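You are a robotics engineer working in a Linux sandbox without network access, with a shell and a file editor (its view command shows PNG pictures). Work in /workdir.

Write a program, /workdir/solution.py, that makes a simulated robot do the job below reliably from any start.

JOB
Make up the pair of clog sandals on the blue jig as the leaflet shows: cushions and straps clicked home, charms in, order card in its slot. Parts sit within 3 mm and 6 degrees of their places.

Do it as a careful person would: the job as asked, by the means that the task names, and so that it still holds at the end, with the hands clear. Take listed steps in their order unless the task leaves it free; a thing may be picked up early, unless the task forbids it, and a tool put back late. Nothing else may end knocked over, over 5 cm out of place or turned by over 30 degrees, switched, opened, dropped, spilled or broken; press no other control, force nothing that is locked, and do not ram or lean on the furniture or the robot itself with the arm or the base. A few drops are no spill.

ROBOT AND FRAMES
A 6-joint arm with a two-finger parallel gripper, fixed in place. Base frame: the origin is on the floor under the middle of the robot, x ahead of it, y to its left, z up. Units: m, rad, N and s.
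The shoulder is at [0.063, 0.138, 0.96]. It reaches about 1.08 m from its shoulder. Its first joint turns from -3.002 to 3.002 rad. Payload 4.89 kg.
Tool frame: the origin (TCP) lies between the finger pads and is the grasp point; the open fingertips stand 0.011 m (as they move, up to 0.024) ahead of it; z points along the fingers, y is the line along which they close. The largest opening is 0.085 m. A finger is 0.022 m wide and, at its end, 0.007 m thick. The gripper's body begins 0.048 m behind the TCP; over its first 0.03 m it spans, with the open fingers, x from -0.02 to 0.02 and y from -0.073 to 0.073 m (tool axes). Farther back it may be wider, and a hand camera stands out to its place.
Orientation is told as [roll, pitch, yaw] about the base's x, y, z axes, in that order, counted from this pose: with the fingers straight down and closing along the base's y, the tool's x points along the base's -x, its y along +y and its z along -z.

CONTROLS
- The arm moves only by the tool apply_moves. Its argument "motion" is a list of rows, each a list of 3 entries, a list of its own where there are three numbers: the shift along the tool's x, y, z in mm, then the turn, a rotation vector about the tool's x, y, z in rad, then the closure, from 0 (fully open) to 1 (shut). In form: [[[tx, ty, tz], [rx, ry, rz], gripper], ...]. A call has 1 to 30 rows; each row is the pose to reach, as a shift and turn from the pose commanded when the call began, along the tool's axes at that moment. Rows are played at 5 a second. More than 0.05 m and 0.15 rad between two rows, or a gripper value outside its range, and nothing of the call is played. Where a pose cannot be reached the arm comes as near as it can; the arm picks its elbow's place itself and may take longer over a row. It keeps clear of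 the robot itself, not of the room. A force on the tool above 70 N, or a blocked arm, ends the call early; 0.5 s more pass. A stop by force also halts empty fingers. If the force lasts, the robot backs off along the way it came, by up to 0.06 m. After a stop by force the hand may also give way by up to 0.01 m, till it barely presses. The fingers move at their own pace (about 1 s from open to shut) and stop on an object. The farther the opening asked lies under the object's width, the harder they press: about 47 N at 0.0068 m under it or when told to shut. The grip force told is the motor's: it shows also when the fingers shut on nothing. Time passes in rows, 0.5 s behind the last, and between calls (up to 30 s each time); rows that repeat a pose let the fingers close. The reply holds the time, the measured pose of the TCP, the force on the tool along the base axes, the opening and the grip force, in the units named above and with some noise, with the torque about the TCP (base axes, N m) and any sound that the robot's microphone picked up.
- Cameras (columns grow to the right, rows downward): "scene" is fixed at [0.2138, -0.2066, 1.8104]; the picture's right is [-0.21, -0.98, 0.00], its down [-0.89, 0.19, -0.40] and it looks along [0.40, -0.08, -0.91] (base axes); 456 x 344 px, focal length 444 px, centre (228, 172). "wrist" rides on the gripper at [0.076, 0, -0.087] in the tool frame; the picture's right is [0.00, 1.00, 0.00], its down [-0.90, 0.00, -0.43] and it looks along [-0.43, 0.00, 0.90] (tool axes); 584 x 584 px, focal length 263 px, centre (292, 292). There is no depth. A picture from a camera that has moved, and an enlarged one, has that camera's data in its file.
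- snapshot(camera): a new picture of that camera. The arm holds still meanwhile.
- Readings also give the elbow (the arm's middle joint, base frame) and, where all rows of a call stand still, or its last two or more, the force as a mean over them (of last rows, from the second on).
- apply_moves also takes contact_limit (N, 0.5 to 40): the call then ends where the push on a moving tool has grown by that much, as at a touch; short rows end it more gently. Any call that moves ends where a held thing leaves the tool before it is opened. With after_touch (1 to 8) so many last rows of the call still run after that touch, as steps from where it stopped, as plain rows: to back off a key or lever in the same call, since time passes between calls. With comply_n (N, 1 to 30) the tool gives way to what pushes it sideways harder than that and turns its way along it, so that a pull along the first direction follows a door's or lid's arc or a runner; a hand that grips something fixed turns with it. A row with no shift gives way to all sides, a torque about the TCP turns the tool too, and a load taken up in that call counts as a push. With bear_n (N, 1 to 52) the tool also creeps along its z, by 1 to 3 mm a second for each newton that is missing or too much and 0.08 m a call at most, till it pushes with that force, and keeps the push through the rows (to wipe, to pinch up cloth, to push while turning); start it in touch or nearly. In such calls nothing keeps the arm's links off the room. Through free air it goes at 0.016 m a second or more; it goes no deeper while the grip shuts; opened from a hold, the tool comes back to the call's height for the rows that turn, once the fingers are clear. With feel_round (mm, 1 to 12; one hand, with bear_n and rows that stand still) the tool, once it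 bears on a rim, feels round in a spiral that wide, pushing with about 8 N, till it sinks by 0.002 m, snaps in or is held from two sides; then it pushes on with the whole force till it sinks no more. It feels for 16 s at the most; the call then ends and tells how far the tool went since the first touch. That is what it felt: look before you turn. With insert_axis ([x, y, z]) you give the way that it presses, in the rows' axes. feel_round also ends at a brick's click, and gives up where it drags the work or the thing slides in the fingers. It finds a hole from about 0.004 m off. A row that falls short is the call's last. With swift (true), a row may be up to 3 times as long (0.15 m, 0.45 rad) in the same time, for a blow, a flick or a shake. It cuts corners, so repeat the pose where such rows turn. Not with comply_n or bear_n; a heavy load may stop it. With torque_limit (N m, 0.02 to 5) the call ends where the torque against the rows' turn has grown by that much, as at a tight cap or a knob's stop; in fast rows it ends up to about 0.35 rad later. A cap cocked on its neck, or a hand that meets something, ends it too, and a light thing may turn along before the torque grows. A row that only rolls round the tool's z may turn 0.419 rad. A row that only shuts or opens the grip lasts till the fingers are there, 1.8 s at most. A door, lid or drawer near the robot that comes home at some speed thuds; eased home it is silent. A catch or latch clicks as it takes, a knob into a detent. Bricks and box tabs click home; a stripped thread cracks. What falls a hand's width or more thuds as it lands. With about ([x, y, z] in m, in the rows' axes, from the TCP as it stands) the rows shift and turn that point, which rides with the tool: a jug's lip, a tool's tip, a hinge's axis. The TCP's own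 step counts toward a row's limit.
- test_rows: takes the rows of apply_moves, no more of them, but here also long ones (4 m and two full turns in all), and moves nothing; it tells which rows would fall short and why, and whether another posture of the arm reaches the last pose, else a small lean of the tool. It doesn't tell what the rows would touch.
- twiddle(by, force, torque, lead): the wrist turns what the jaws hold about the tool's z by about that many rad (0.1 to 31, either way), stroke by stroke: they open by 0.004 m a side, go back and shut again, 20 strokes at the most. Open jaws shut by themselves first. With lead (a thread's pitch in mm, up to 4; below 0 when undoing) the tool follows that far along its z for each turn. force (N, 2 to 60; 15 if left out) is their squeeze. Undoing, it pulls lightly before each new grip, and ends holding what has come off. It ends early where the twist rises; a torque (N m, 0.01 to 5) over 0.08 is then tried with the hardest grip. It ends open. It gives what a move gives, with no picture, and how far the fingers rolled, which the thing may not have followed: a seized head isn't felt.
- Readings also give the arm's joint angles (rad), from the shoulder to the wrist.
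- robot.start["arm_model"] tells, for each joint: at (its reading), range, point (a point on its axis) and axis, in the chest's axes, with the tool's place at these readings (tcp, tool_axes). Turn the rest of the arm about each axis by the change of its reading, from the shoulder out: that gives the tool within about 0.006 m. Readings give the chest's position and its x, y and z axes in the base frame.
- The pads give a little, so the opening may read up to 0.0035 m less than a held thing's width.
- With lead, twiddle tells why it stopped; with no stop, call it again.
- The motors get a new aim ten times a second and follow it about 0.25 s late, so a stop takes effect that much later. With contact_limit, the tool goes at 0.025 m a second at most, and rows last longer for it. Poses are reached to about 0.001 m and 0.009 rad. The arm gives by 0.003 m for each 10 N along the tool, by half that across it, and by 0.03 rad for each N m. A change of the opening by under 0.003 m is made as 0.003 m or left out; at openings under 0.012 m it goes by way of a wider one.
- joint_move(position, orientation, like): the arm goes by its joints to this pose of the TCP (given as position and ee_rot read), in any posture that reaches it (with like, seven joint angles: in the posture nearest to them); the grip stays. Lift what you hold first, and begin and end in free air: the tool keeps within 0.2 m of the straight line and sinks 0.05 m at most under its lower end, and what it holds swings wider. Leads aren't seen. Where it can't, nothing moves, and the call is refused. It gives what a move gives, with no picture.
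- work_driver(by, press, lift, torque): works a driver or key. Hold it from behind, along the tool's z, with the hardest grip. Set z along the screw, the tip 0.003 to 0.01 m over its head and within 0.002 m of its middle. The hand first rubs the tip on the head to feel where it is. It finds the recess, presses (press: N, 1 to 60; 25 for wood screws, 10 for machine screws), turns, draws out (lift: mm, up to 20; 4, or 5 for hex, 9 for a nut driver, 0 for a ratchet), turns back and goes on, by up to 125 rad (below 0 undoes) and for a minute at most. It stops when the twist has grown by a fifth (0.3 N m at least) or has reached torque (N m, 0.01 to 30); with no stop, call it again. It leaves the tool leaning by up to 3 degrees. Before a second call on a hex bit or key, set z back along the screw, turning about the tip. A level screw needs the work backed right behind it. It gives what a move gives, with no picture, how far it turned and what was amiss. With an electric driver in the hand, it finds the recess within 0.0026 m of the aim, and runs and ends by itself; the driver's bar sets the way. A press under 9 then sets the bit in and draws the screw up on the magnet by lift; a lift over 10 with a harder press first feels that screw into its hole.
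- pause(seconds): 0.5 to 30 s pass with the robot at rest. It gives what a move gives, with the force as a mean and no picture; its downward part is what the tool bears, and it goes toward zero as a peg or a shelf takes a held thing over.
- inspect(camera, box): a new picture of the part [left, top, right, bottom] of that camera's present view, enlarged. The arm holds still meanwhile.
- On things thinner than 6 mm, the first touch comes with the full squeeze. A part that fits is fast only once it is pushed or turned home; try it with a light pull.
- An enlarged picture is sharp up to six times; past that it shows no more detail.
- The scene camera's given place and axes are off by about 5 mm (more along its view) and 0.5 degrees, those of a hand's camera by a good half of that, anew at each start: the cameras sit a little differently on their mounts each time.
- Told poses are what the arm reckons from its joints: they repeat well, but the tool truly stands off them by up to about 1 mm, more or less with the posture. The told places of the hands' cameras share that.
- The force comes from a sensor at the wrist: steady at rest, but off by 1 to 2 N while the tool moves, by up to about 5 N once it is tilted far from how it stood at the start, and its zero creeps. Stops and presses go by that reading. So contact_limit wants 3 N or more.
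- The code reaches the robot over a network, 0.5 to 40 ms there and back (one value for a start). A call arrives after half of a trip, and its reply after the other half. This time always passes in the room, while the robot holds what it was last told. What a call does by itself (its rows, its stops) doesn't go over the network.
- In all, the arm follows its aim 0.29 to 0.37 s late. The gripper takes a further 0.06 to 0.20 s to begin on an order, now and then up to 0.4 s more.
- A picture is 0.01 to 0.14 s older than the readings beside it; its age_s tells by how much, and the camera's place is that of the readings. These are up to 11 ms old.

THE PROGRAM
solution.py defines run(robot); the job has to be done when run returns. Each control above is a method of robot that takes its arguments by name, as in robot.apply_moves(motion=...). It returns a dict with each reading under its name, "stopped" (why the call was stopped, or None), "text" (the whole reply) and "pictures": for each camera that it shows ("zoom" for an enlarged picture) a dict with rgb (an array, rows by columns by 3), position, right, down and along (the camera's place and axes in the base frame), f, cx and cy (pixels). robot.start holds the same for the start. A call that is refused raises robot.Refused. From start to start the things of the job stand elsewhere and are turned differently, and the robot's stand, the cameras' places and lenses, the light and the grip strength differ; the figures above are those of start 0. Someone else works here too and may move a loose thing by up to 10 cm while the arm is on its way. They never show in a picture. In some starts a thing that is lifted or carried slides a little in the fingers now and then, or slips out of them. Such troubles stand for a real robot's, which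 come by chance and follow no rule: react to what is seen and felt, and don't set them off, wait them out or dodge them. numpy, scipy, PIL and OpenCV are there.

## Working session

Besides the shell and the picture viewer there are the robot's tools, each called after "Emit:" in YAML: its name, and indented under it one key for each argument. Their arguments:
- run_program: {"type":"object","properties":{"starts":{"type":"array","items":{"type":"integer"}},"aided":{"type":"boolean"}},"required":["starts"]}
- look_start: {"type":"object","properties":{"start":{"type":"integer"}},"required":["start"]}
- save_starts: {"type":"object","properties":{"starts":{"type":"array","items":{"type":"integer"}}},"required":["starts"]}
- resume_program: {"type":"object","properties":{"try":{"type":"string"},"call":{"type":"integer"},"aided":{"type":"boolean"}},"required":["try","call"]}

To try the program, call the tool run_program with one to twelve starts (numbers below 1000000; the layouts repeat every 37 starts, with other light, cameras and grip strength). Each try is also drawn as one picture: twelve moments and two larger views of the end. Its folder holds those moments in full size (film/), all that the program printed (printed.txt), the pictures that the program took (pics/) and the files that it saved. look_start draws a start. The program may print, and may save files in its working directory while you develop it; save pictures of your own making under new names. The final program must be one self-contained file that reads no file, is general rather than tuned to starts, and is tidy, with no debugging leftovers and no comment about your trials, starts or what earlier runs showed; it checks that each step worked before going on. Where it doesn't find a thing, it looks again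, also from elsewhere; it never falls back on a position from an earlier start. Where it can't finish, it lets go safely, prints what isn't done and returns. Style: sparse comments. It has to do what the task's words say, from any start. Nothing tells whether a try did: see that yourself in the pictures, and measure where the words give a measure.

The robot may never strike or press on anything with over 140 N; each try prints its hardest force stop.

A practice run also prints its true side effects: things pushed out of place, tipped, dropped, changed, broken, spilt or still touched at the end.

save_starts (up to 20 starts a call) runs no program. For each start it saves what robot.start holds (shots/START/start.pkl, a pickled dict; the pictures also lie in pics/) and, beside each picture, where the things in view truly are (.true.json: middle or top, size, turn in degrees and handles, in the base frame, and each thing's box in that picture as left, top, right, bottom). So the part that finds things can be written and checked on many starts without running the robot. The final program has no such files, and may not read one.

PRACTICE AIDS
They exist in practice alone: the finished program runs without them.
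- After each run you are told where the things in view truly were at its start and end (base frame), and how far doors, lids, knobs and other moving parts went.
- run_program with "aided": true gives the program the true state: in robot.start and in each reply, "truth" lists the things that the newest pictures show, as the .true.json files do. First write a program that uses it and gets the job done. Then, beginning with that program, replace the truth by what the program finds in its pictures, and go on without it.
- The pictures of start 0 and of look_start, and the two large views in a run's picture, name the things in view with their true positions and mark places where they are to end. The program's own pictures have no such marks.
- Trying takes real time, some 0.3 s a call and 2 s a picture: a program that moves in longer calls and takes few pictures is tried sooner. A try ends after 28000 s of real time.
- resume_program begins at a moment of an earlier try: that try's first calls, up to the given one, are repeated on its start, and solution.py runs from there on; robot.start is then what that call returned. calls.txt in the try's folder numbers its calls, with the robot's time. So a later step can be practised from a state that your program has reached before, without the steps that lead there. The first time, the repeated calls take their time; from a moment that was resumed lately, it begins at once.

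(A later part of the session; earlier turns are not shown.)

```bash
cd /workdir; cat dev/parts.py dev/models.py dev/dbg.py dev/shots.py dev/rep.sh dev/build.py
```

```text
from models import *


def leaning(axis, degrees, count):
    """Directions at that angle from the axis, evenly round it."""
    across = unit(np.cross(axis, [0.0, 1.0, 0.0] if abs(axis[1]) < 0.9 else EX))
    return [turn(axis * 2 * np.pi * i / count) @ turn(across * np.radians(degrees)) @ axis for i in range(count)]


def tipped(R, up):
    """R turned the shortest way so that its own direction `up` points up."""
    axis = np.cross(R @ up, EZ)
    return turn(unit(axis if np.linalg.norm(axis) > 1e-6 else EX) * np.radians(angle(R @ up, EZ))) @ R


class Kind:
    """A kind of part: its shape, the paints that betray it, and the ways up in which it can lie on a flat top."""

    def __init__(self, name, shape, count, paints, ups, lean=0):
        self.name, self.shape, self.count, self.paints, self.ups = name, shape, count, paints, unit(ups)
        low, high = shape.vertices.min(0), shape.vertices.max(0)
        self.middle, self.size = (low + high) / 2, np.linalg.norm(high - low)
        self.small, self.large = bool(self.size < 40), bool(self.size > 150)
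        self.dust = shape.dust(2 if self.small else 6 if self.large else 3)
        self.telling = (YELLOW, GOLD) if self.small else paints[:1]
        self.least = 8 if self.small else 2000 if self.large else 60
        self.reaches = (2.5, 1.5, 1) if self.small else (12, 8, 5, 3, 2, 1.2) if self.large else (5, 3, 2, 1.2)
        yaws = 12 if self.small else 90 if self.large else 30
        ups = list(self.ups) + (leaning(self.ups[0], lean, 4) if lean else [])
        self.lies = [turn(EZ * 2 * np.pi * i / yaws) @ tipped(np.eye(3), up) for up in ups for i in range(yaws)]

    def stances(self, R):
        """The ways of lying on a flat top that come near this orientation."""
        ups = self.ups
        if self.small:
            ups = ups @ turn(-EZ * np.arctan2(R[2, 1], R[2, 0]))
        elif self.name.endswith('strap'):
            ups = np.r_[ups, [-EX]]
        return [tipped(R, up) for up in ups if angle(R @ up, EZ) < 38]


def charm_ups(*tilts):
    return [turn(EY * np.radians(tilt)) @ EZ for tilt in tilts]


TIP = Kind('heel tip', tip_shape(), 2, (BLACK, STEEL), [EZ, -EX, (0, 1, -0.65), (0, -1, -0.65)], 15)
HEEL = Kind('heel', heel_shape(), 2, (BROWN,), [EZ, -EX, EY], 15)
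LEFT_SOLE = Kind('left sole', sole_shape(1), 1, (TAN,), [EZ])
RIGHT_SOLE = Kind('right sole', sole_shape(-1), 1, (TAN,), [EZ])
CUSHION = Kind('cushion', cushion_shape(), 2, (CREAM,), [EZ], 20)
TOE_STRAP = Kind('toe strap', strap_shape(TOE_ARCH, 15, 9.7, (-13.5, 13.5), RED), 2, (RED, BLACK), [EX, EZ, -EZ], 18)
INSTEP_STRAP = Kind('instep strap', strap_shape(INSTEP_ARCH, 12, 7.65, (0,), LEATHER), 2, (LEATHER, BLACK), [EX, EZ, -EZ], 18)
DAISY = Kind('daisy', daisy_shape(), 4, (WHITE, YELLOW, GOLD), charm_ups(0, 43, 90, 160, 180))
STUD = Kind('stud', stud_shape(), 2, (GOLD,), charm_ups(0, 48, 90, 160, 180))
CARD = Kind('order card', card_shape(), 1, (KHAKI,), [EX])
JIG_KIND = Kind('jig', jig_shape(True), 1, (BLUE,), [EZ])
KINDS = [LEFT_SOLE, RIGHT_SOLE, TOE_STRAP, TIP, CUSHION, HEEL, INSTEP_STRAP, CARD, DAISY, STUD]
from geom import *

BLACK, BROWN, TAN, CREAM, RED, LEATHER, WHITE, YELLOW, GOLD, STEEL, KHAKI, SHADE, BLUE, PINE, OAK, GREY, FLOOR, OTHER = range(18)

HEEL_SIDE = np.array([(-29.2, 7.2), (-27.3, 11.6), (-24.2, 15.7), (-20.2, 19.1), (-15.1, 22.1), (-9.1, 24.8),
                      (-2, 26.4), (4, 27.0), (29.3, 27.7)])
CUSHION_SIDE = np.array([(25.2, 3.5), (24.2, 8.8), (22.2, 13.3), (19.2, 16.8), (14.2, 19.6), (7, 20.9)])
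# Along the right sole: x, the two sides' y, top and bottom.
SOLE_SECTIONS = np.array([
    (-30.3, -2.3, 2.3, 40, 24), (-28, -10.4, 10.4, 40, 24), (-24, -15.6, 15.6, 40, 24), (-18, -20, 20, 40, 24),
    (-10, -23.8, 23.8, 40, 24), (0, -26, 26, 40, 24), (15, -27.3, 27, 40, 24), (30, -29.1, 27.3, 39.6, 24),
    (45, -30.3, 25.9, 38.1, 23), (60, -31.7, 23.6, 33.1, 17.2), (75, -33.4, 23.4, 26.8, 9.4),
    (90, -35.2, 26.3, 22.4, 3.2), (105, -36.3, 30.6, 22, 0), (120, -37.5, 36.2, 22, 0), (135, -37.9, 39.8, 22, 0),
    (150, -36.3, 40, 22, 0), (165, -32.7, 39.2, 22, 0), (178, -27.2, 36.8, 22, 0), (189, -20.3, 33.1, 22, 0),
    (197, -13, 27.8, 22, 1), (203, -4.3, 22.8, 22, 2), (206.6, 3.6, 15.6, 22, 2)])
TOE_SLOTS, INSTEP_SLOTS = (160.8, 3.5, 10.5), (112.7, -3.3, 8.5)
TOE_ARCH = [(22, 39.4), (28.8, 39.1), (35.4, 36.9), (39.7, 32.3), (41, 26.7), (40.2, 21.4), (37.7, 16.6),
            (34.2, 12.2), (29.2, 8.8)]
INSTEP_ARCH = [(22, 49.4), (28.6, 49.1), (35.1, 46.5), (39.6, 40.7), (41, 33.5), (40.3, 26.6), (38.3, 20.3),
               (35.1, 14.6), (29.8, 9.4)]
TABLE, JIG_TOP, POCKET_X, POCKET_Y, CARD_X = -9.0, 15.0, -98.5, 56.3, 135.0
CARD_RACK = pose([147, -200, 3])


def mirrored(side):
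    return np.r_[side * [1, -1], side[::-1]]


def tip_shape():
    shape = Shape().loft([level(mirrored(HEEL_SIDE), z) for z in (0, 8)], BLACK)
    for x in (-12, 12):
        shape.lathe([(3, 8), (3, 43.3), (1.8, 45)], x, n=14, paint=STEEL)
    return shape.done()


def heel_shape():
    shape = Shape().loft([level(mirrored(HEEL_SIDE), z) for z in (0, 16)], BROWN)
    for x in (-12, 12):
        shape.mark(level(circle(3.52, x), 16)).mark(level(circle(3.52, x), 0), -EZ)
    return shape.done()


def sole_shape(side):
    shape = Shape().loft([[(x, -side * a, low), (x, -side * b, low), (x, -side * b, top), (x, -side * a, top)]
                          for x, a, b, top, low in SOLE_SECTIONS], TAN)
    for x in (-12, 12):
        shape.mark(level(circle(3.4, x), 40))
    for x, y, half in (TOE_SLOTS, INSTEP_SLOTS):
        for y in (-side * y - 28, -side * y + 28):
            shape.mark(level(rectangle(x - half, x + half, y - 2.2, y + 2.2), 22))
    return shape.done()


def cushion_shape(stretch=(1, 1)):
    outline = mirrored(np.r_[CUSHION_SIDE, CUSHION_SIDE[::-1] * [-1, 1]]) * stretch
    shape = Shape().loft([level(outline, z) for z in (0, 7.3)], SHADE)
    return shape.loft([level(outline * k, z) for k, z in ((0.995, 7.3), (0.96, 8.4), (0.9, 9))], CREAM).done()


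def strap_shape(arch, half, tab, holes, paint):
    arch = np.array(arch)
    path = np.r_[arch[::-1] * [-1, 1], arch]
    steps = unit(np.diff(path, axis=0))
    inward = unit(np.r_[steps[:1], steps] + np.r_[steps, steps[-1:]])[:, ::-1] * [1, -1]
    shape = Shape().loft([[(-half, *o), (half, *o), (half, *i), (-half, *i)]
                          for o, i in zip(path, path + 3.05 * inward)], paint)
    for y in (-28, 28):
        shape.box(-tab, tab, y - 1.6, y + 1.6, 0, 10.6, BLACK)
    for y in holes:
        shape.mark(level(circle(2.97, 0, y), arch[0, 1])).mark(level(circle(2.97, 0, y), arch[0, 1] - 3), -EZ)
    return shape.done()


def stem(shape):
    return shape.lathe([(1.6, 0), (2.6, 1.5), (2.6, 8)], n=14, paint=GOLD).done()


def daisy_shape():
    petals = circle(1, n=48) * np.tile([10.8, 10.58, 10.1, 9.38, 10.1, 10.58], 8)[:, None]
    shape = Shape().loft([level(petals * k, z) for k, z in ((1, 8.4), (1, 15.27), (0.869, 16.73))], WHITE)
    return stem(shape.lathe([(4.44, 16.73), (4.02, 18.62), (2.22, 19.53)], n=16, paint=YELLOW))


def stud_shape():
    return stem(Shape().lathe([(9.02, 8), (9.02, 16.1), (6.97, 19.55), (3, 21.1)], n=28, paint=GOLD))


def card_shape():
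    return Shape().box(-0.8, 0.8, -25, 25, 0, 45, KHAKI).done()


def jig_shape(pockets):
    shape = Shape().loft([level(rectangle(i - 149.7, 149.7 - i, i - 119.7, 119.7 - i), z)
                          for i, z in ((0.4, 0), (0, 0.4), (0, 14.3), (0.4, 14.7))], BLUE)
    shape.box(CARD_X - 10.8, CARD_X + 10.8, -31.9, 31.9, 14.7, 28.7, BLUE)
    shape.mark(level(rectangle(CARD_X - 1.4, CARD_X + 1.4, -25.7, 25.7), 28.7))
    shape.mark(level([(25.5, 66.4), (54.7, 66.4), (54.7, 59.9), (30.6, 59.9), (30.6, 44.2), (25.5, 44.2)], 14.7))
    shape.mark(level([(36, -50.3), (25.5, -50.3), (25.5, -44), (54.7, -44), (54.7, -58)], 14.7), closed=False)
    x0, x1 = POCKET_X - 30.1, POCKET_X + 30.1
    for y in (-POCKET_Y, POCKET_Y) if pockets else ():
        for bar in ((x0 - 3.8, x1 + 3.8, y - 32.8, y - 29), (x0 - 3.8, x1 + 3.8, y + 29, y + 32.8),
                    (x0 - 3.8, x0, y - 29, y + 29), (x1, x1 + 3.8, y - 29, y + 29)):
            shape.box(*bar, 14.7, 18.8, BLUE)
    return shape.done()


def bench_shapes():
    """The table, the board and what stands fixed on them, in the jig's frame; last comes the neighbours' place."""
    boxes = [(-209.5, 590, -1100, 475, -30, TABLE, GREY), (-179.5, 179.5, -439.7, 439.7, TABLE, 0, PINE),
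             (135, 159, -230, -170, 0, 13.8, OAK)]
    for side in (-1, 1):
        boxes.append((8.4, 161.8, side * 410 - 13.7, side * 410 + 13.7, 0, 13.8, OAK))
        boxes.append((-125, -111, side * 200 - 20, side * 200 + 20, 0, 24, OAK))
    boxes += [(x - 15, x + 15, y - 15, y + 15, TABLE, 16, OTHER) for x in (121, 184, 247) for y in (-528, -592, -656)]
    return [Shape().box(*box).done() for box in boxes]


def leaflet_shape():
    shape = Shape().loft([[(0, y, TABLE), (0, y, -3), (150, y, 258), (240, y, TABLE)] for y in (-210.5, 210.5)], OTHER)
    face = spin(EY, -60)
    for y in (-201, -100.5, 0, 100.5, 201):
        shape.mark(apply(face, [(7, y, 0), (270, y, 0)]) - 3 * EZ, face[:3, 2], closed=False)
    for x in (7, 95, 183, 270):
        shape.mark(apply(face, [(x, -201, 0), (x, 201, 0)]) - 3 * EZ, face[:3, 2], closed=False)
    return shape.done()
import pickle, time, sys, re
LOG = open('log.txt', 'w')
STATE = {'n': 0, 'calls': 0, 't0': time.process_time()}


def fmt(x):
    if isinstance(x, np.ndarray):
        if x.shape == (4, 4):
            return fmt(x[:3, 3]) + 'r' + fmt(np.degrees(rotvec(x)))
        return '[' + ' '.join('%.1f' % v for v in x.ravel()) + ']'
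    return '%.2f' % x if isinstance(x, (float, np.floating)) else str(x)


def log(*a):
    print('c%d' % STATE['calls'], *map(fmt, a), file=LOG, flush=True)


def keep(name, views, things):
    STATE['n'] += 1
    data = [dict(jpg=cv2.imencode('.jpg', v.rgb, [1, 96])[1], f=v.f, cx=v.centre[0] + .5, cy=v.centre[1] + .5, T=v.T, tool=v.tool, width=v.width) for v in views]
    SHOTS.append((STATE['n'], name, data, [(t.kind.name, t.T, t.score) for t in things]))
    log('   shot', STATE['n'], name, *['%s %.2f' % (t.kind.name, t.score) for t in things[:2]])


SHOTS = []


class Spy:
    def __init__(self, robot):
        self.robot = robot

    def __getattr__(self, name):
        f = getattr(self.robot, name)
        if name in ('start', 'Refused'):
            return f

        def call(**k):
            STATE['calls'] += 1
            r = f(**k)
            print('c%d' % STATE['calls'], name, {a: b for a, b in k.items() if a != 'motion'}, len(k.get('motion', [])), re.sub(r'(joint angles|elbow|chest position|chest axes|joints allow)[^|]*\|? ?', '', r['text'].replace('\n', ' | '))[:700], file=TEXT, flush=True)
            return r
        return call


TEXT = open('text.txt', 'w')
plain_run = run


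def audit(robot):
    job = STATE['job']
    hand = job.hand
    if 'truth' not in robot.start:
        return
    jig = Thing(JIG_KIND, np.eye(4))
    job.refit(jig, [hand.look(jig.points(), 5)], doubt=1.5)
    seen = {}
    for box in ([0, 0, 292, 584], [292, 0, 584, 584]):
        r = robot.inspect(camera='wrist', box=box)
        for t in r['truth'] if isinstance(r['truth'], list) else r['truth']['things']:
            seen[t['name'], tuple(t['centre'])] = t
    for step in job.steps:
        b = step.base
        T = step.seat
        while b.base:
            T, b = b.seat @ T, b.base
        want = apply(jig.T @ T, step.kind.middle)
        key = step.kind.name.split()[-1] if not step.kind.small else step.kind.name
        key = {'heel': 'clog heel', 'strap': step.kind.name}.get(key, key)
        c = [(np.linalg.norm(apply(hand.base, np.array(t['centre']) * 1000) - want), i, t) for i, t in enumerate(seen.values()) if key in t['name']]
        if c:
            d, _, t = min(c)
            log('AUDIT', step.name, apply(hand.base, np.array(t['centre']) * 1000) - want, 'yaw', t['yaw'] + np.degrees(rotvec(hand.base)[2]), 'tilt', t['tilt'])
        else:
            log('AUDIT', step.name, 'unseen')


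def run(robot):
    try:
        plain_run(Spy(robot))
        audit(robot)
    finally:
        job = STATE.get('job')
        log('cpu', time.process_time() - STATE['t0'])
        extra = job and dict(base=job.hand.base, mount=job.hand.mount, shoulder=job.hand.arm.shoulder, board=job.scene.board, richness=job.scene.richness, leaflet=job.scene.fixed[-1][1])
        pickle.dump((extra, SHOTS), open('shots.pkl', 'wb'))
import sys, pickle; sys.path.insert(0,'/workdir/dev')
from job import *
K={k.name:k for k in KINDS+[JIG_KIND]}
def load(run):
    extra,shots=pickle.load(open(f'/workdir/runs/{run}/shots.pkl','rb'))
    out={}
    for n,name,data,things in shots:
        out[n]=(name,data,[(K[a],T,s) for a,T,s in things])
    return extra,out
def view_of(d):
    v=View(dict(rgb=cv2.imdecode(d['jpg'],1),f=d['f'],cx=d['cx'],cy=d['cy']),d['T'])
    v.tool,v.width=d['tool'],d['width']; v.blockers=[(pads_shape(v.width),v.tool),(linkage_shape(v.width),v.tool)]
    return v
def over(v,things,size=330,label='',crop=None):
    im=(255*(v.rgb/255.)**.8).astype(np.uint8)
    M=np.float32([[size/len(im),0,0],[0,size/len(im),0]])
    if crop is not None:
        c,r=crop; p=v.project(c); z=size/(2*r*v.scale(c)); M=np.float32([[z,0,size/2-z*p[0]],[0,z,size/2-z*p[1]]])
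    im=cv2.warpAffine(im,M,(size,size),flags=cv2.INTER_CUBIC)
    for k,T,*_ in things:
        sh=getattr(k,'shape',k)
        kk,part,kind=edge_points(sh,T,v,200)
        if len(kk):
            for q in edge_frame(sh,T,v,kk,part)[1]: cv2.circle(im,tuple(np.int32((M@np.r_[q,1])*16)),9,(0,255,0),-1,cv2.LINE_AA,4)
    cv2.putText(im,label,(2,12),0,.42,(0,0,255))
    return im
def grid(ims,nc,name='/workdir/tmp/a.png'):
    ims=list(ims)
    while len(ims)%nc: ims.append(ims[0]*0)
    cv2.imwrite(name,np.vstack([np.hstack(ims[i:i+nc]) for i in range(0,len(ims),nc)])[...,::-1])
def scene_of(extra):
    sc=Scene(); sc.board,sc.richness=extra['board'],extra['richness']; sc.fix(LEAFLET,extra['leaflet']); return sc
if __name__=='__main__':
    # shots.py run:n,n run:n ... [-s size] [-c cols]
    a=sys.argv[1:]; size=int(a[a.index('-s')+1]) if '-s' in a else 330; nc=int(a[a.index('-c')+1]) if '-c' in a else 4
    ims=[]
    for spec in a:
        if ':' not in spec: continue
        run,ns=spec.split(':'); e,S=load(run)
        for n in map(int,ns.split(',')):
            name,data,things=S[n]
            for d in data: ims.append(over(view_of(d),things,size,'%s %d %s %s'%(run[4:],n,name,' '.join('%.2f'%t[2] for t in things[:1]))))
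    grid(ims,min(nc,len(ims)))
#!/bin/bash
# usage: rep.sh 017  -> short report per start
for d in /workdir/runs/$1_start*; do
  echo "## $(basename $d) calls $(tail -1 $d/log.txt | cut -d' ' -f1) $(cat $d/printed.txt | tr '\n' ' ' | cut -c1-${2:-160})"
  awk '/ == /{name=$3" "$4" "$5} /TROUBLE|UNDONE|DROPPED|drag/{print "   "name" | "$0}' $d/log.txt | cut -c1-130
done
import sys,re,os
os.chdir('/workdir/dev')
final='--final' in sys.argv; extra=[a for a in sys.argv[1:] if a!='--final']
mods=[m for m in['geom','models','parts','vision','scene','arm','plan','survey','bench','job'] if os.path.exists(m+'.py')]
head=open('head.py').read() if os.path.exists('head.py') else ''
body=[]
for f in [m+'.py' for m in mods]+([] if final else ['dbg.py'])+extra:
    s=open(f).read()
    s=re.sub(r'^from (geom|models|parts|scene|vision|arm|plan|survey|bench|job) import \*\n','',s,flags=re.M)
    if head and f[:-3] in mods: s=re.sub(r'^(import|from) .*\n','',s,flags=re.M)
    if final: s=re.sub(r'^.*#dbg\n','',s,flags=re.M)
    body.append(s.strip('\n'))
open('/workdir/solution.py','w').write(head+'\n\n\n'.join(body)+'\n')
compile(open('/workdir/solution.py').read(),'solution.py','exec')
print(sum(1 for _ in open('/workdir/solution.py')),'lines')
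```

```bash
cd /workdir; wc -l runs/027_start122/log.txt; cut -c1-200 runs/027_start122/log.txt | sed -n 1,140p
```

```text
198 runs/027_start122/log.txt
c15 jig [565.7 -430.8 748.1]r[0.0 0.0 -45.0] 0.97 mount [2.0 1.7 2.8]r[-0.2 -0.3 0.2]
c35    shot 1 survey left sole 0.88 right sole 0.90
c35 missing [] least (np.float64(0.6), 'daisy')
c35 == left heel tip 1
c37 trace jig 0.85 0.90 moved 0.59 -> [0.2 0.5] -0.03
c37    shot 2 trace jig 0.85
c41    shot 3 examine heel tip 0.86
c41 examined heel tip 0.86 [-148.1 311.0 0.2]r[-0.0 0.1 -162.2] tilt 0.07 moved [0.1 -0.1 0.2]
c41 plan direct cost 0.07 w 30.00 gap 6.00 short 0.00 slants 0.07 0.00 place [-98.5 56.3 15.0]r[0.0 0.0 0.0]
c43    shot 4 hover heel tip 0.93
c43 hover 0.93 [-0.0 -0.1 -0.1] [0.0 -0.3 -0.1]
c45 gripped 30.00 of 30.00 force 33.50 [-0.2 0.2 0.3] None [0.1 0.1 0.2]
c49 in hand 0.85 0.85 [-0.1 -0.1 0.3] [-0.0 0.6 -0.1]
c49    shot 5 in hand heel tip 0.85
c51 refit jig 0.60 0.28 [0.2 -0.5] 0.05 -> [0.2 -0.5] 0.05
c51    shot 6 refit jig 0.60
c54    landed 1 [0.0 -0.3 -0.0] [0.1 -0.0 0.2]
c55    lowered [0.1 -0.6 -0.8] short 0 [-0.2 0.5 -0.0] stopped in row 6: the force on the tool changed by as much a
c58 refit heel tip 0.83 0.94 [0.2 0.3] 0.37 -> [-98.2 56.0] 0.43
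c58    shot 7 refit heel tip 0.83
c58 == right heel tip 1
c60 trace jig 0.81 0.95 moved 0.70 -> [-0.2 -0.1] 0.01
c60    shot 8 trace jig 0.81
c64    shot 9 examine heel tip 0.85
c64 examined heel tip 0.85 [-129.9 -304.9 0.2]r[0.0 0.1 -0.1] tilt 0.09 moved [-0.6 -0.5 0.2]
c64 plan direct cost 0.07 w 30.00 gap 6.00 short 0.00 slants 0.09 0.00 place [-98.3 -56.9 15.0]r[0.0 -0.0 0.1]
c66    shot 10 hover heel tip -0.36
c66 hover -0.36 [0.2 -0.0 0.0] [-0.0 0.0 0.2]
c66 TROUBLE the heel tip has moved
c72    shot 11 round left sole 0.88 right sole 0.90
c72 missing []
c72 == right heel tip 3
c74 trace jig 0.79 0.94 moved 0.86 -> [-0.0 0.2] 0.02
c74    shot 12 trace jig 0.79
c78    shot 13 examine heel tip 0.87
c78 examined heel tip 0.87 [-121.4 -250.8 0.1]r[-0.0 0.1 -4.4] tilt 0.10 moved [0.1 -0.5 0.0]
c78 plan direct cost 0.07 w 30.00 gap 6.00 short 0.00 slants 0.10 0.00 place [-98.3 -56.9 15.0]r[0.0 -0.0 0.1]
c80    shot 14 hover heel tip 0.91
c80 hover 0.91 [-0.2 -0.4 0.0] [0.2 0.2 -0.3]
c82 gripped 30.00 of 30.00 force 33.40 [-0.1 0.3 0.3] None [-0.3 -0.2 0.2]
c86 in hand 0.84 0.84 [-0.2 -0.2 0.1] [0.3 0.4 -0.2]
c86    shot 15 in hand heel tip 0.84
c88 refit jig 0.73 0.21 [0.0 0.7] 0.02 -> [0.2 0.2] 0.08
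c88    shot 16 refit jig 0.73
c92 in hand 0.83 0.83 [-0.4 0.0 -0.1] [-0.2 -1.0 -0.0]
c92    shot 17 in hand heel tip 0.83
c94 refit jig 0.70 0.20 [0.0 -0.1] 0.02 -> [0.2 0.1] 0.10
c94    shot 18 refit jig 0.70
c98 in hand 0.85 0.85 [-0.4 0.2 -0.2] [-0.4 -1.1 -0.0]
c98    shot 19 in hand heel tip 0.85
c100 refit jig 0.73 0.21 [0.0 -0.0] 0.01 -> [0.3 0.1] 0.11
c100    shot 20 refit jig 0.73
c104 in hand 0.85 0.85 [-0.7 0.0 -0.1] [-0.1 -2.2 -0.1]
c104    shot 21 in hand heel tip 0.85
c106 refit jig 0.73 0.21 [0.0 0.1] 0.01 -> [0.3 0.2] 0.12
c106    shot 22 refit jig 0.73
c108 TROUBLE the heel tip does not go in
c113 in hand 0.86 0.86 [-0.3 0.0 0.1] [0.0 -0.7 0.0]
c113    shot 23 in hand heel tip 0.86
c114 set down [0.2 0.9 -0.2]
c121    shot 24 round left sole 0.88 toe strap 0.84
c121 missing []
c125    shot 25 round left sole 0.88 toe strap 0.84
c125 missing []
c125 == right heel tip 5
c127 trace jig 0.81 0.85 moved 0.71 -> [-0.0 -0.0] 0.02
c127    shot 26 trace jig 0.81
c131    shot 27 examine heel tip 0.77
c131 examined heel tip 0.77 [-121.4 -248.9 0.1]r[-0.0 0.1 -4.4] tilt 0.09 moved [0.7 -9.5 -23.3]
c131 plan direct cost 1.07 w 30.00 gap 6.00 short 0.58 slants 0.09 0.00 place [-98.1 -56.4 15.0]r[0.0 -0.0 0.1]
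c133    shot 28 hover heel tip 0.96
c133 hover 0.96 [0.1 -0.7 0.0] [0.2 0.2 -0.2]
c135 gripped 30.00 of 30.00 force 33.40 [-0.0 0.2 0.4] None [-0.0 0.0 0.1]
c139 in hand 0.85 0.85 [-0.5 0.0 0.2] [0.1 0.5 -0.1]
c139    shot 29 in hand heel tip 0.85
c141 refit jig 0.72 0.24 [-0.2 -0.3] -0.01 -> [0.1 -0.1] 0.11
c141    shot 30 refit jig 0.72
c145 in hand 0.86 0.86 [-0.4 0.0 0.0] [-0.1 -0.6 -0.1]
c145    shot 31 in hand heel tip 0.86
c147 refit jig 0.75 0.23 [0.2 0.1] -0.01 -> [0.3 -0.0] 0.09
c147    shot 32 refit jig 0.75
c151 in hand 0.87 0.87 [-1.1 1.2 -0.6] [-1.8 -1.8 -0.3]
c151    shot 33 in hand heel tip 0.87
c153 refit jig 0.69 0.23 [0.2 -0.0] 0.02 -> [0.6 -0.0] 0.11
c153    shot 34 refit jig 0.69
c157 in hand 0.87 0.87 [-1.1 0.0 -0.1] [-0.1 -1.8 -0.5]
c157    shot 35 in hand heel tip 0.87
c159 refit jig 0.71 0.23 [-0.3 0.1] -0.01 -> [0.2 0.1] 0.11
c159    shot 36 refit jig 0.71
c161 TROUBLE the heel tip does not go in
c166 in hand 0.88 0.88 [-0.5 0.0 0.0] [-0.0 -0.8 -0.2]
c166    shot 37 in hand heel tip 0.88
c167 set down [-0.1 0.1 -0.4]
c174    shot 38 round left sole 0.88 toe strap 0.84
c174 missing []
c178    shot 39 round left sole 0.88 toe strap 0.84
c178 missing [('heel tip', 1)]
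c182    shot 40 round left sole 0.88 toe strap 0.84
c182 missing [('heel tip', 1)]
c194    shot 41 survey left sole 0.88 toe strap 0.84
c194 missing [] least (np.float64(0.48), 'heel tip')
c194 == right heel tip 7
c196 trace jig 0.85 0.86 moved 0.39 -> [0.2 0.1] -0.00
c196    shot 42 trace jig 0.85
c201    shot 43 examine heel tip 0.18
c201 examined heel tip 0.18 [374.3 497.1 -2.2]r[16.3 -10.8 140.9] tilt 14.98 moved [-11.0 9.7 -0.7]
c201 TROUBLE the heel tip is not where it was seen
c207    shot 44 round left sole 0.88 toe strap 0.84
c207 missing [('heel tip', 1)]
c207 TROUBLE there is no place to look from
c213    shot 45 round left sole 0.88 toe strap 0.84
c213 missing [('heel tip', 1)]
c213 TROUBLE there is no place to look from
c219    shot 46 round left sole 0.88 toe strap 0.84
c219 missing [('heel tip', 1)]
c219 TROUBLE there is no place to look from
c225    shot 47 round left sole 0.88 toe strap 0.84
c225 missing [('heel tip', 1)]
c225 TROUBLE there is no place to look from
c231    shot 48 round left sole 0.88 toe strap 0.84
c231 missing [('heel tip', 1)]
c231 TROUBLE there is no place to look from
c237    shot 49 round left sole 0.88 toe strap 0.84
c237 missing [('heel tip', 1)]
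c237 TROUBLE there is no place to look from
c243    shot 50 round left sole 0.88 toe strap 0.84
c243 missing [('heel tip', 1)]
c243 TROUBLE there is no place to look from
c249    shot 51 round left sole 0.88 toe strap 0.84
c249 missing [('heel tip', 1)]
c249 TROUBLE there is no place to look from
c255    shot 52 round left sole 0.88 toe strap 0.84
c255 missing [('heel tip', 1)]
c255 TROUBLE there is no place to look from
c261    shot 53 round left sole 0.88 toe strap 0.84
c261 missing [('heel tip', 1)]
c261 TROUBLE there is no place to look from
c267    shot 54 round left sole 0.88 toe strap 0.84
c267 missing [('heel tip', 1)]
c267 TROUBLE there is no place to look from
```

```bash
cd /workdir; grep -n "c59[0-9]\|c5[89][0-9]" runs/027_start126/log.txt | head -3; awk -F' ' '{n=substr($1,2)+0; if (n>=570 && n<=900) print}' runs/027_start126/log.txt | grep -v "shot .* trace\|refit\|trace " | cut -c1-190
```

```text
454:c583    shot 152 examine daisy 0.64
455:c583 examined daisy 0.64 [-87.9 316.3 1.4]r[0.7 -0.0 34.3] tilt 0.73 moved [1.1 -1.7 -1.0]
456:c583 plan direct cost 0.43 w 21.60 gap 6.00 short 0.68 slants 0.73 0.00 place [63.0 42.1 58.4]r[0.0 0.0 46.1]
c570    lowered [0.0 -0.2 8.1] short 0.47 [-0.0 0.4 0.2] stopped in row 4: the force on the tool changed by as much a
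c571    lowered [0.1 -0.2 8.1] short 0.47 [-0.2 0.4 0.8] stopped in row 5: the force on the tool changed by as much a
c572    felt stopped in row 3: it sank and bears again, or is held from two sides; the commanded pose is now the measured one
c572    lowered [-0.6 -1.2 -0.0] short 0.47 [-1.9 -0.1 6.8] stopped in row 3: it sank and bears again, or is held from t
c575 == left daisy 2 1
c583    shot 152 examine daisy 0.64
c583 examined daisy 0.64 [-87.9 316.3 1.4]r[0.7 -0.0 34.3] tilt 0.73 moved [1.1 -1.7 -1.0]
c583 plan direct cost 0.43 w 21.60 gap 6.00 short 0.68 slants 0.73 0.00 place [63.0 42.1 58.4]r[0.0 0.0 46.1]
c586    shot 153 hover daisy 0.93
c586 hover 0.93 [0.2 0.2 0.0] [-0.0 0.0 -0.2]
c588 gripped 20.80 of 21.60 force 48.00 [-0.3 -0.3 -0.8] None [0.2 -0.1 -1.1]
c590 TROUBLE stopped in row 5: the held thing left the tool; the commanded pose is now the measured one
c596    shot 154 round order card 0.88 daisy 0.70
c596 missing []
c596 == left daisy 2 3
c604    shot 158 examine daisy 0.68
c604 examined daisy 0.68 [-86.7 317.2 1.0]r[-0.1 1.0 25.8] tilt 0.99 moved [1.8 0.2 -0.5]
c604 plan direct cost 0.43 w 21.60 gap 6.00 short 0.68 slants 0.99 0.00 place [61.3 41.9 58.4]r[0.0 -0.0 136.2]
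c606    shot 159 hover daisy 0.91
c606 hover 0.91 [-0.0 -0.2 0.0] [0.0 0.0 -0.5]
c608 gripped 20.80 of 21.60 force 47.50 [-0.1 -0.5 -0.2] None [-0.2 0.7 0.5]
c613 in hand 0.91 0.91 [-0.1 0.2 0.3] [-0.5 -0.2 0.7]
c613    shot 160 in hand daisy 0.91
c618    landed 2 [-0.1 -0.4 0.1] [-0.1 0.0 0.0]
c619    lowered [-0.1 -0.1 7.7] short 0.23 [0.2 -0.4 -0.5] stopped in row 4: the force on the tool changed by as much a
c620    lowered [0.0 -0.2 7.7] short 0.23 [0.0 -0.6 -0.3] stopped in row 4: the force on the tool changed by as much a
c623 in hand 0.91 0.91 [-0.1 0.0 0.1] [-0.2 -0.1 0.3]
c623    shot 162 in hand daisy 0.91
c627    landed 1 [-0.2 0.2 -0.0] [-0.1 -0.2 0.0]
c628    lowered [-0.3 0.1 7.6] short 0.17 [-0.4 -0.2 -0.9] stopped in row 4: the force on the tool changed by as much a
c629    lowered [-0.3 0.0 7.6] short 0.17 [0.2 -0.4 -0.6] stopped in row 5: the force on the tool changed by as much a
c630    felt stopped in row 3: it sank and bears again, or is held from two sides; the commanded pose is now the measured one
c630    lowered [-0.5 -1.8 -0.2] short 0.17 [-1.3 -0.6 5.7] stopped in row 3: it sank and bears again, or is held from t
c633 == right daisy 1 1
c642    shot 168 examine daisy 0.65
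c642 examined daisy 0.65 [-58.0 -392.5 0.2]r[0.0 -0.0 61.0] tilt 0.00 moved [-1.0 -0.8 0.2]
c642 plan direct cost 0.43 w 21.60 gap 6.00 short 0.68 slants 0.00 0.00 place [60.8 -37.3 58.4]r[0.0 0.0 -45.2]
c644    shot 169 hover daisy 0.94
c644 hover 0.94 [0.5 -0.3 0.0] [0.1 0.1 -0.1]
c646 gripped 20.80 of 21.60 force 48.10 [-0.1 0.1 -0.5] None [0.9 -0.6 0.2]
c650 in hand 0.91 0.91 [-0.1 0.1 -0.3] [-0.4 -0.9 0.2]
c650    shot 170 in hand daisy 0.91
c655    landed 2 [-0.0 0.2 0.1] [0.1 -0.2 -0.1]
c656    lowered [0.1 0.1 7.6] short 0.97 [-0.2 -0.8 -0.6] stopped in row 4: the force on the tool changed by as much a
c657    lowered [0.1 0.1 7.6] short 0.97 [-0.4 -0.9 -0.6] stopped in row 4: the force on the tool changed by as much a
c660 in hand 0.90 0.90 [-0.0 0.1 -0.1] [-0.2 -0.2 0.1]
c660    shot 172 in hand daisy 0.90
c667    landed 4 [-0.1 0.1 0.2] [0.0 0.4 -0.1]
c668    lowered [0.2 0.1 7.7] short 1.10 [0.1 0.0 -1.0] stopped in row 4: the force on the tool changed by as much a
c669    lowered [0.2 0.1 7.7] short 1.10 [-0.1 -0.1 -1.4] stopped in row 4: the force on the tool changed by as much a
c670    felt stopped in row 3: it sank and bears again, or is held from two sides; the commanded pose is now the measured one
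c670    lowered [1.6 -3.5 -0.3] short 1.10 [-1.6 -0.1 6.0] stopped in row 3: it sank and bears again, or is held from t
c679    shot 176 sits daisy 0.73
c679 sits? 0.73 1.21 0.36 [0.5 -1.1 0.0]
c679 == right daisy 2 1
c687    shot 180 examine daisy 0.53
c687 examined daisy 0.53 [134.6 -487.0 9.8]r[-6.3 -158.6 -13.4] tilt 157.19 moved [-1.7 -1.1 -1.1]
c687 plan staged cost 2.77 w 21.60 gap 3.00 short 0.00 slants 29.69 45.50 place [-150.7 -277.4 9.0]r[67.6 -52.0 49.0]
c690    shot 181 hover daisy 0.57
c690 hover 0.57 [0.2 0.1 0.0] [-0.1 -0.0 0.4]
c692 gripped 21.30 of 21.60 force 47.10 [1.5 0.4 4.2] None [-0.0 0.4 1.2]
c696 in hand 0.51 0.51 [-0.1 0.5 -0.0] [0.0 -0.7 -0.1]
c696    shot 182 in hand daisy 0.51
c697 set down [0.3 -0.1 -0.9]
c699 == right daisy 2 2
c707    shot 186 examine daisy 0.50
c707 examined daisy 0.50 [-153.3 -275.0 11.0]r[53.8 -88.7 91.4] tilt 89.03 moved [-1.3 2.2 1.8]
c707 TROUBLE the daisy is not where it was seen
c713    shot 187 round order card 0.88 stud 0.77
c713 missing [('daisy', 1)]
c717    shot 188 round order card 0.88 stud 0.77
c717 missing [('daisy', 1)]
c729    shot 189 survey order card 0.88 stud 0.77
c729 missing [('daisy', 1)] least (np.float64(0.77), 'stud')
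c745    shot 190 survey order card 0.88 stud 0.77
c745 missing [('daisy', 1)] least (np.float64(0.77), 'stud')
c749    shot 191 round order card 0.88 stud 0.77
c749 missing [('daisy', 1)]
c753    shot 192 round order card 0.88 stud 0.77
c753 missing [('daisy', 1)]
c753 == right daisy 2 4
c767    shot 196 survey order card 0.88 stud 0.77
c767 missing [('daisy', 1)] least (np.float64(0.77), 'stud')
c783    shot 197 survey order card 0.88 stud 0.77
c783 missing [('daisy', 1)] least (np.float64(0.77), 'stud')
c787    shot 198 round order card 0.88 stud 0.77
c787 missing [('daisy', 1)]
c791    shot 199 round order card 0.88 stud 0.77
c791 missing [('daisy', 1)]
c791 == right daisy 2 5
c805    shot 203 survey order card 0.88 stud 0.77
c805 missing [('daisy', 1)] least (np.float64(0.77), 'stud')
c821    shot 204 survey order card 0.88 stud 0.77
c821 missing [] least (np.float64(0.68), 'daisy')
c821 == right daisy 2 6
c830    shot 208 examine daisy 0.50
c830 examined daisy 0.50 [-152.1 -275.0 11.3]r[61.1 78.5 -74.8] tilt 90.03 moved [-0.2 -1.0 1.0]
c830 TROUBLE the daisy is not where it was seen
c836    shot 209 round order card 0.88 stud 0.77
c836 missing [('daisy', 1)]
c840    shot 210 round order card 0.88 stud 0.77
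c840 missing [('daisy', 1)]
c852    shot 211 survey order card 0.88 stud 0.77
c852 missing [] least (np.float64(0.45), 'daisy')
c852 == right daisy 2 8
c860    shot 215 examine daisy 0.10
c860 examined daisy 0.10 [41.1 49.2 56.0]r[-77.8 -147.1 -13.4] tilt 164.01 moved [-22.7 11.7 -40.8]
c860 TROUBLE the daisy is not where it was seen
c866    shot 216 round order card 0.88 stud 0.77
c866 missing [('daisy', 1)]
c875    shot 219 sits daisy 0.71
c875 sits? 0.71 2.83 0.41 [-2.2 -1.7 0.1]
c882    shot 222 sits daisy 0.83
c882 sits? 0.83 0.45 0.65 [-0.4 0.3 0.2]
c889    shot 224 round order card 0.88 stud 0.77
c889 missing [('daisy', 1)]
```

```bash
cd /workdir; OMP_NUM_THREADS=1 python3 dev/shots.py 027_start126:180,181,182,186,208 -s 330 -c 4
```

```text
(no output)
```

View /workdir/tmp/a.png

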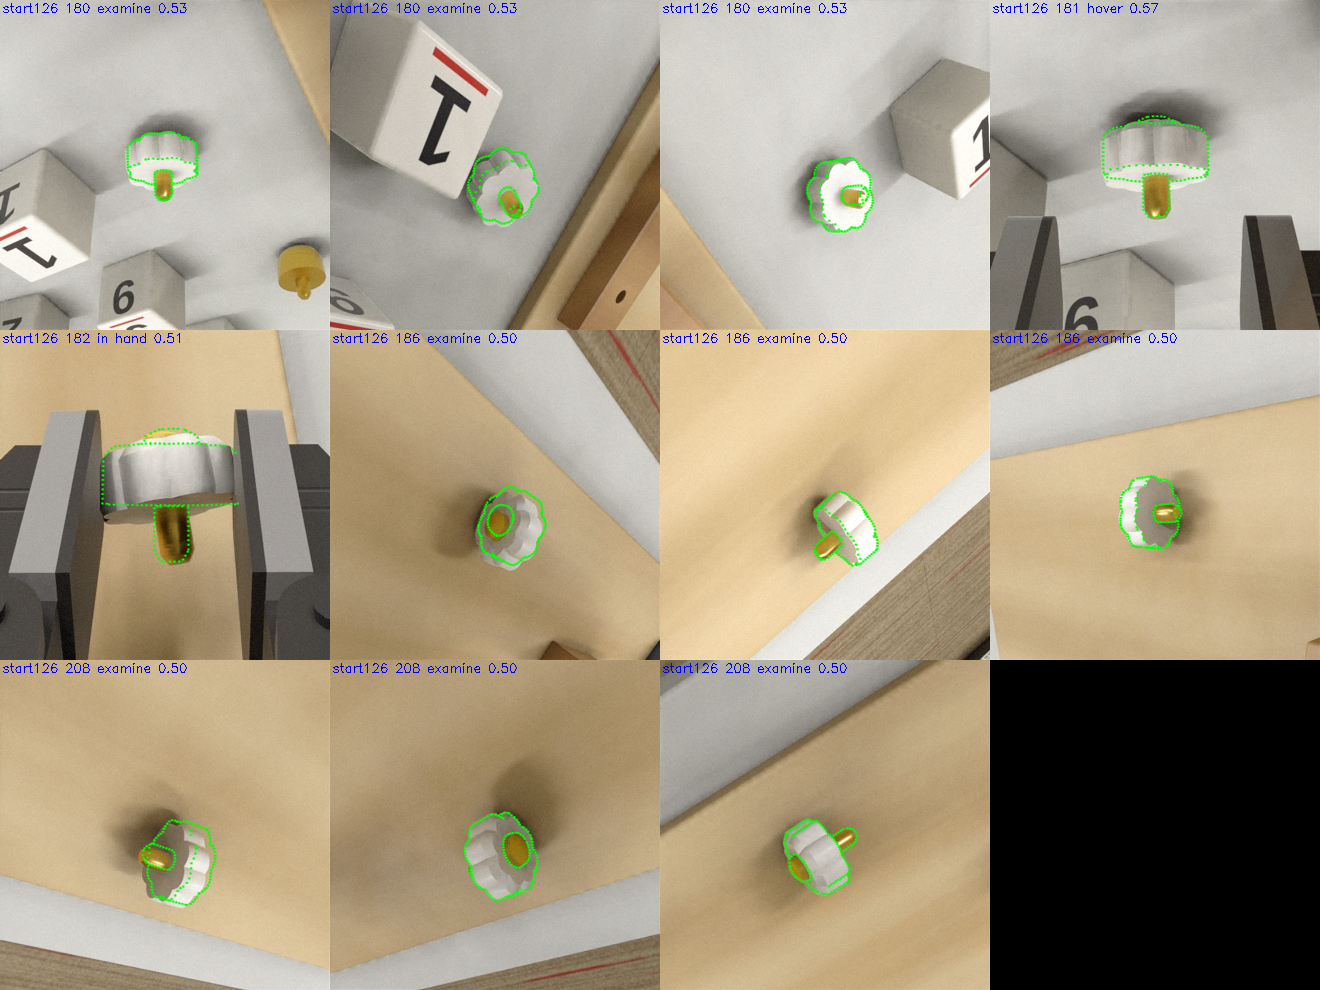

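```bash
cd /workdir; for d in runs/02[67]_start*; do echo $d $(head -1 $d/log.txt | cut -c1-120) "| daisy:" $(grep "examined daisy" $d/log.txt | head -4 | awk '{printf "%s ", $4}') "| stud:" $(grep "examined stud" $d/log.txt | head -2 | awk '{printf "%s ", $4}') "| felt" $(grep -c "felt" $d/log.txt); done; cat dev/vision.py
```

```text
runs/026_start111 c15 jig [636.4 -290.3 748.8]r[0.0 0.0 -45.0] 0.96 mount [0.2 -1.8 -3.5]r[0.2 0.1 -0.1] | daisy: 0.83 0.81 0.88 0.87 | stud: 0.96 0.88 | felt 0
runs/026_start112 c15 jig [495.0 -290.1 748.3]r[0.0 0.0 -45.0] 0.97 mount [-0.1 2.2 -6.0]r[-0.2 -0.2 -0.2] | daisy: 0.80 0.38 0.77 0.85 | stud: 0.93 0.94 | felt 0
runs/026_start113 c15 jig [636.4 -290.1 747.7]r[0.0 0.0 -45.1] 0.97 mount [-0.4 -3.1 -1.7]r[-0.1 -0.1 0.0] | daisy: 0.81 0.81 0.71 0.74 | stud: 0.91 0.91 | felt 2
runs/026_start114 c15 jig [637.2 -289.0 748.5]r[0.0 -0.0 -44.9] 0.97 mount [3.7 -3.0 -0.0]r[0.2 -0.1 -0.0] | daisy: 0.81 0.70 0.84 0.68 | stud: 0.92 0.95 | felt 0
runs/026_start115 c15 jig [459.5 -325.2 748.1]r[0.0 0.0 -45.0] 0.90 mount [-0.6 -1.9 2.3]r[0.0 0.3 -0.1] | daisy: 0.82 0.82 0.82 0.64 | stud: 0.94 0.87 | felt 0
runs/026_start116 c15 jig [460.0 -396.1 748.7]r[0.0 0.0 -44.9] 0.98 mount [-0.5 -0.7 -4.6]r[-0.2 -0.3 0.1] | daisy: 0.81 0.73 0.81 0.74 | stud: 0.89 0.91 | felt 0
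runs/026_start117 c15 jig [460.1 -324.4 748.9]r[0.0 0.0 -44.9] 0.98 mount [-2.5 -2.4 8.7]r[0.0 -0.5 0.4] | daisy: 0.79 0.79 0.75 0.64 | stud: 0.93 0.94 | felt 0
runs/026_start118 c15 jig [565.5 -290.0 748.0]r[-0.0 0.0 -45.0] 0.96 mount [-2.7 -2.5 -2.8]r[-0.1 0.0 0.0] | daisy: 0.78 0.80 0.84 0.83 | stud: 0.94 0.92 | felt 0
runs/027_start119 c15 jig [460.1 -325.8 749.0]r[-0.0 0.0 -44.9] 0.97 mount [0.9 -1.2 -6.2]r[0.0 -0.0 0.3] | daisy: 0.82 0.73 0.79 0.76 | stud: 0.98 0.88 | felt 0
runs/027_start120 c15 jig [495.1 -219.4 748.1]r[0.0 -0.0 -45.0] 0.98 mount [1.6 -1.7 8.1]r[0.1 0.0 -0.0] | daisy: 0.83 0.79 0.72 0.66 | stud: 0.91 0.85 | felt 0
runs/027_start121 c17 jig [495.0 -290.1 748.3]r[0.0 0.0 -45.0] 0.97 mount [1.5 -1.1 -3.8]r[0.1 -0.1 0.0] | daisy: 0.80 0.82 0.81 0.76 | stud: 0.89 0.97 | felt 0
runs/027_start122 c15 jig [565.7 -430.8 748.1]r[0.0 0.0 -45.0] 0.97 mount [2.0 1.7 2.8]r[-0.2 -0.3 0.2] | daisy: | stud: | felt 0
runs/027_start123 c15 jig [530.4 -254.4 748.2]r[0.0 0.0 -45.0] 0.97 mount [0.7 -1.6 2.1]r[0.1 -0.2 -0.1] | daisy: 0.74 0.82 0.64 0.70 | stud: 0.80 0.91 | felt 4
runs/027_start124 c15 jig [424.2 -289.7 748.2]r[0.0 0.0 -45.0] 0.98 mount [-2.3 0.6 0.2]r[-0.1 0.0 -0.0] | daisy: 0.88 0.87 0.89 0.76 | stud: 0.99 0.96 | felt 0
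runs/027_start125 c15 jig [671.6 -325.4 748.1]r[0.0 0.0 -45.0] 0.96 mount [0.7 2.3 -2.3]r[-0.0 0.2 0.1] | daisy: 0.75 0.80 0.77 0.76 | stud: 0.91 0.92 | felt 0
runs/027_start126 c15 jig [529.9 -253.1 748.0]r[0.0 -0.0 -45.1] 0.93 mount [2.8 0.3 -1.1]r[0.4 -0.2 0.2] | daisy: 0.64 0.64 0.68 0.65 | stud: | felt 6
from parts import *


def boldness(view, pixels, normal, pitch):
    """For each trial placing of an outline, how well it lies on edges of the picture."""
    tone = cv2.GaussianBlur(np.sqrt(view.tone), (0, 0), pitch * 0.7)
    a, b = (sample(tone, pixels + s * pitch * normal) for s in (-1, 1))
    contrast = np.linalg.norm(a - b, axis=2) / ((a + b).mean(2) + 0.1)
    return (contrast / (contrast + 0.15)).mean(1)


def outline_of(shape, T, view):
    return edge_frame(shape, T, view, *edge_points(shape, T, view, 200, creases=False)[:2])


def slide(shape, T, view, reach):
    """The picture shift, up to reach pixels, that lays the shape's edges best on the picture's."""
    _, pixels, normal = outline_of(shape, T, view)
    if len(pixels) < 10:
        return np.zeros(2)
    pitch = max(1.0, reach / 16)
    grid = np.arange(-reach, reach + 0.1, pitch)
    shifts = lattice(grid, grid, [0])[:, :2]
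    return shifts[boldness(view, pixels + shifts[:, None], normal, pitch).argmax()]


def camera_shift(shape, T, view):
    """The shift of the camera, along its own axes, that lays the shape's edges best on the picture's."""
    points, _, normal = outline_of(shape, T, view)
    shifts, pitch = lattice(range(-12, 13), range(-12, 13), range(-20, 21)), 0.6 * view.scale(points.mean(0))
    scores = [boldness(view, view.project(points - some[:, None] @ view.T[:3, :3].T), normal, pitch) for some in np.array_split(shifts, 20)]
    return shifts[np.concatenate(scores).argmax()]


def slips(shape, T, view, pivot, count=3):
    """The likeliest poses of a part that has slid between the pads, from T; all in the tool's frame."""
    points, _, normal = outline_of(shape, T, view)
    if len(points) < 10:
        return []
    pitch, shifts = max(1.0, 0.5 * view.scale(pivot)), lattice(range(-10, 11), [0], range(-5, 16))
    reach = np.linalg.norm((points - pivot)[:, ::2], axis=1).max()
    found = []
    for tilt in np.arange(-0.45, 0.45, max(1.2 / reach, 0.02)):
        R = turn(EY * tilt)
        scores = boldness(view, view.project((points - pivot) @ R.T + pivot + shifts[:, None]), normal, pitch)
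        found.append((scores.max(), tilt, pose(pivot + shifts[scores.argmax()], R) @ pose(-pivot) @ T))
    best = []
    for _, tilt, P in sorted(found, key=lambda f: -f[0]):
        if len(best) < count and all(abs(tilt - other) * reach > 3 for other, _ in best):
            best.append((tilt, P))
    return [P for _, P in best]


def match_edges(shape, T, view, reach, shift=0.0, count=260, others=()):
    """Points on the shape's edges with the picture edges found for them: points, targets, normals, weights."""
    k, part, kind = edge_points(shape, T, view, count, others=others)
    if len(k) == 0:
        return np.zeros((0, 3)), np.zeros((0, 2)), np.zeros((0, 2)), np.zeros(0)
    points, pixels, normal = edge_frame(shape, T, view, k, part)
    along, contrast = find_edges(view, pixels + shift, normal, reach, np.where(kind == 0, shape.paint[k], -1))
    weight = contrast ** 2 / (contrast ** 2 + 0.06 ** 2) * np.array([1, 0.4, 1])[kind]
    return points, pixels + shift + along[:, None] * normal, normal, weight


FREE = np.array([30, 30, 30, 1, 1, 1.0])
FLAT = np.array([30, 30, 30, 1e-4, 1e-4, 1.0])


class Fit:
    def __init__(self, T, score, seen):
        self.T, self.score, self.seen = T, score, seen


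def refine(shape, T, views, reaches, spread=FREE, count=260, others=()):
    """Fit the shape's pose to the pictures. Reaches are in millimetres; spread is the doubt about the given pose."""
    first = T
    for reach in reaches:
        matches = []
        for view in views:
            scale = view.scale(T[:3, 3])
            points, *rest = match_edges(shape, T, view, max(2.0, reach * scale), count=count, others=others)
            matches.append((view, scale, apply(inv(T), points), *rest))
        for _ in range(3):
            H, g = np.diag(1 / spread ** 2), offset(T, first) / spread ** 2
            for view, scale, points, targets, normal, weight in matches:
                points = apply(T, points)
                q = apply(inv(view.T), points)
                slope = np.c_[normal, -(normal * q[:, :2]).sum(1) / q[:, 2]] * (view.f / q[:, 2:]) @ view.T[:3, :3].T
                J = np.c_[slope, np.cross(points - T[:3, 3], slope)] / scale
                error = ((targets - view.project(points)) * normal).sum(1) / scale
                width = max(reach / 2.5, 0.8 / scale)
                w = weight / (1 + (error / width) ** 2) ** 1.5 / (8 * width ** 2)
                H, g = H + J.T @ (J * w[:, None]), g + J.T @ (w * error)
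            T = nudge(T, np.linalg.solve(H, g))
    return Fit(T, *agreement(shape, T, views, count, others))


def agreement(shape, T, views, count=260, others=()):
    """The share of the shape's visible outline that lies on an edge of the pictures, and how much of it shows."""
    hits = []
    for view in views:
        k, part, _ = edge_points(shape, T, view, count, False, others)
        if len(k):
            _, pixels, normal = edge_frame(shape, T, view, k, part)
            near = max(1.2, 0.4 * view.scale(T[:3, 3]))
            along, contrast = find_edges(view, pixels, normal, 2 * near)
            hits.append(contrast ** 2 / (contrast ** 2 + 0.05 ** 2) / (1 + (along / near) ** 4))
    hits = np.concatenate(hits + [np.zeros(0)])
    return (hits.mean() if len(hits) > 15 else 0.0), len(hits) / (count * len(views))
```

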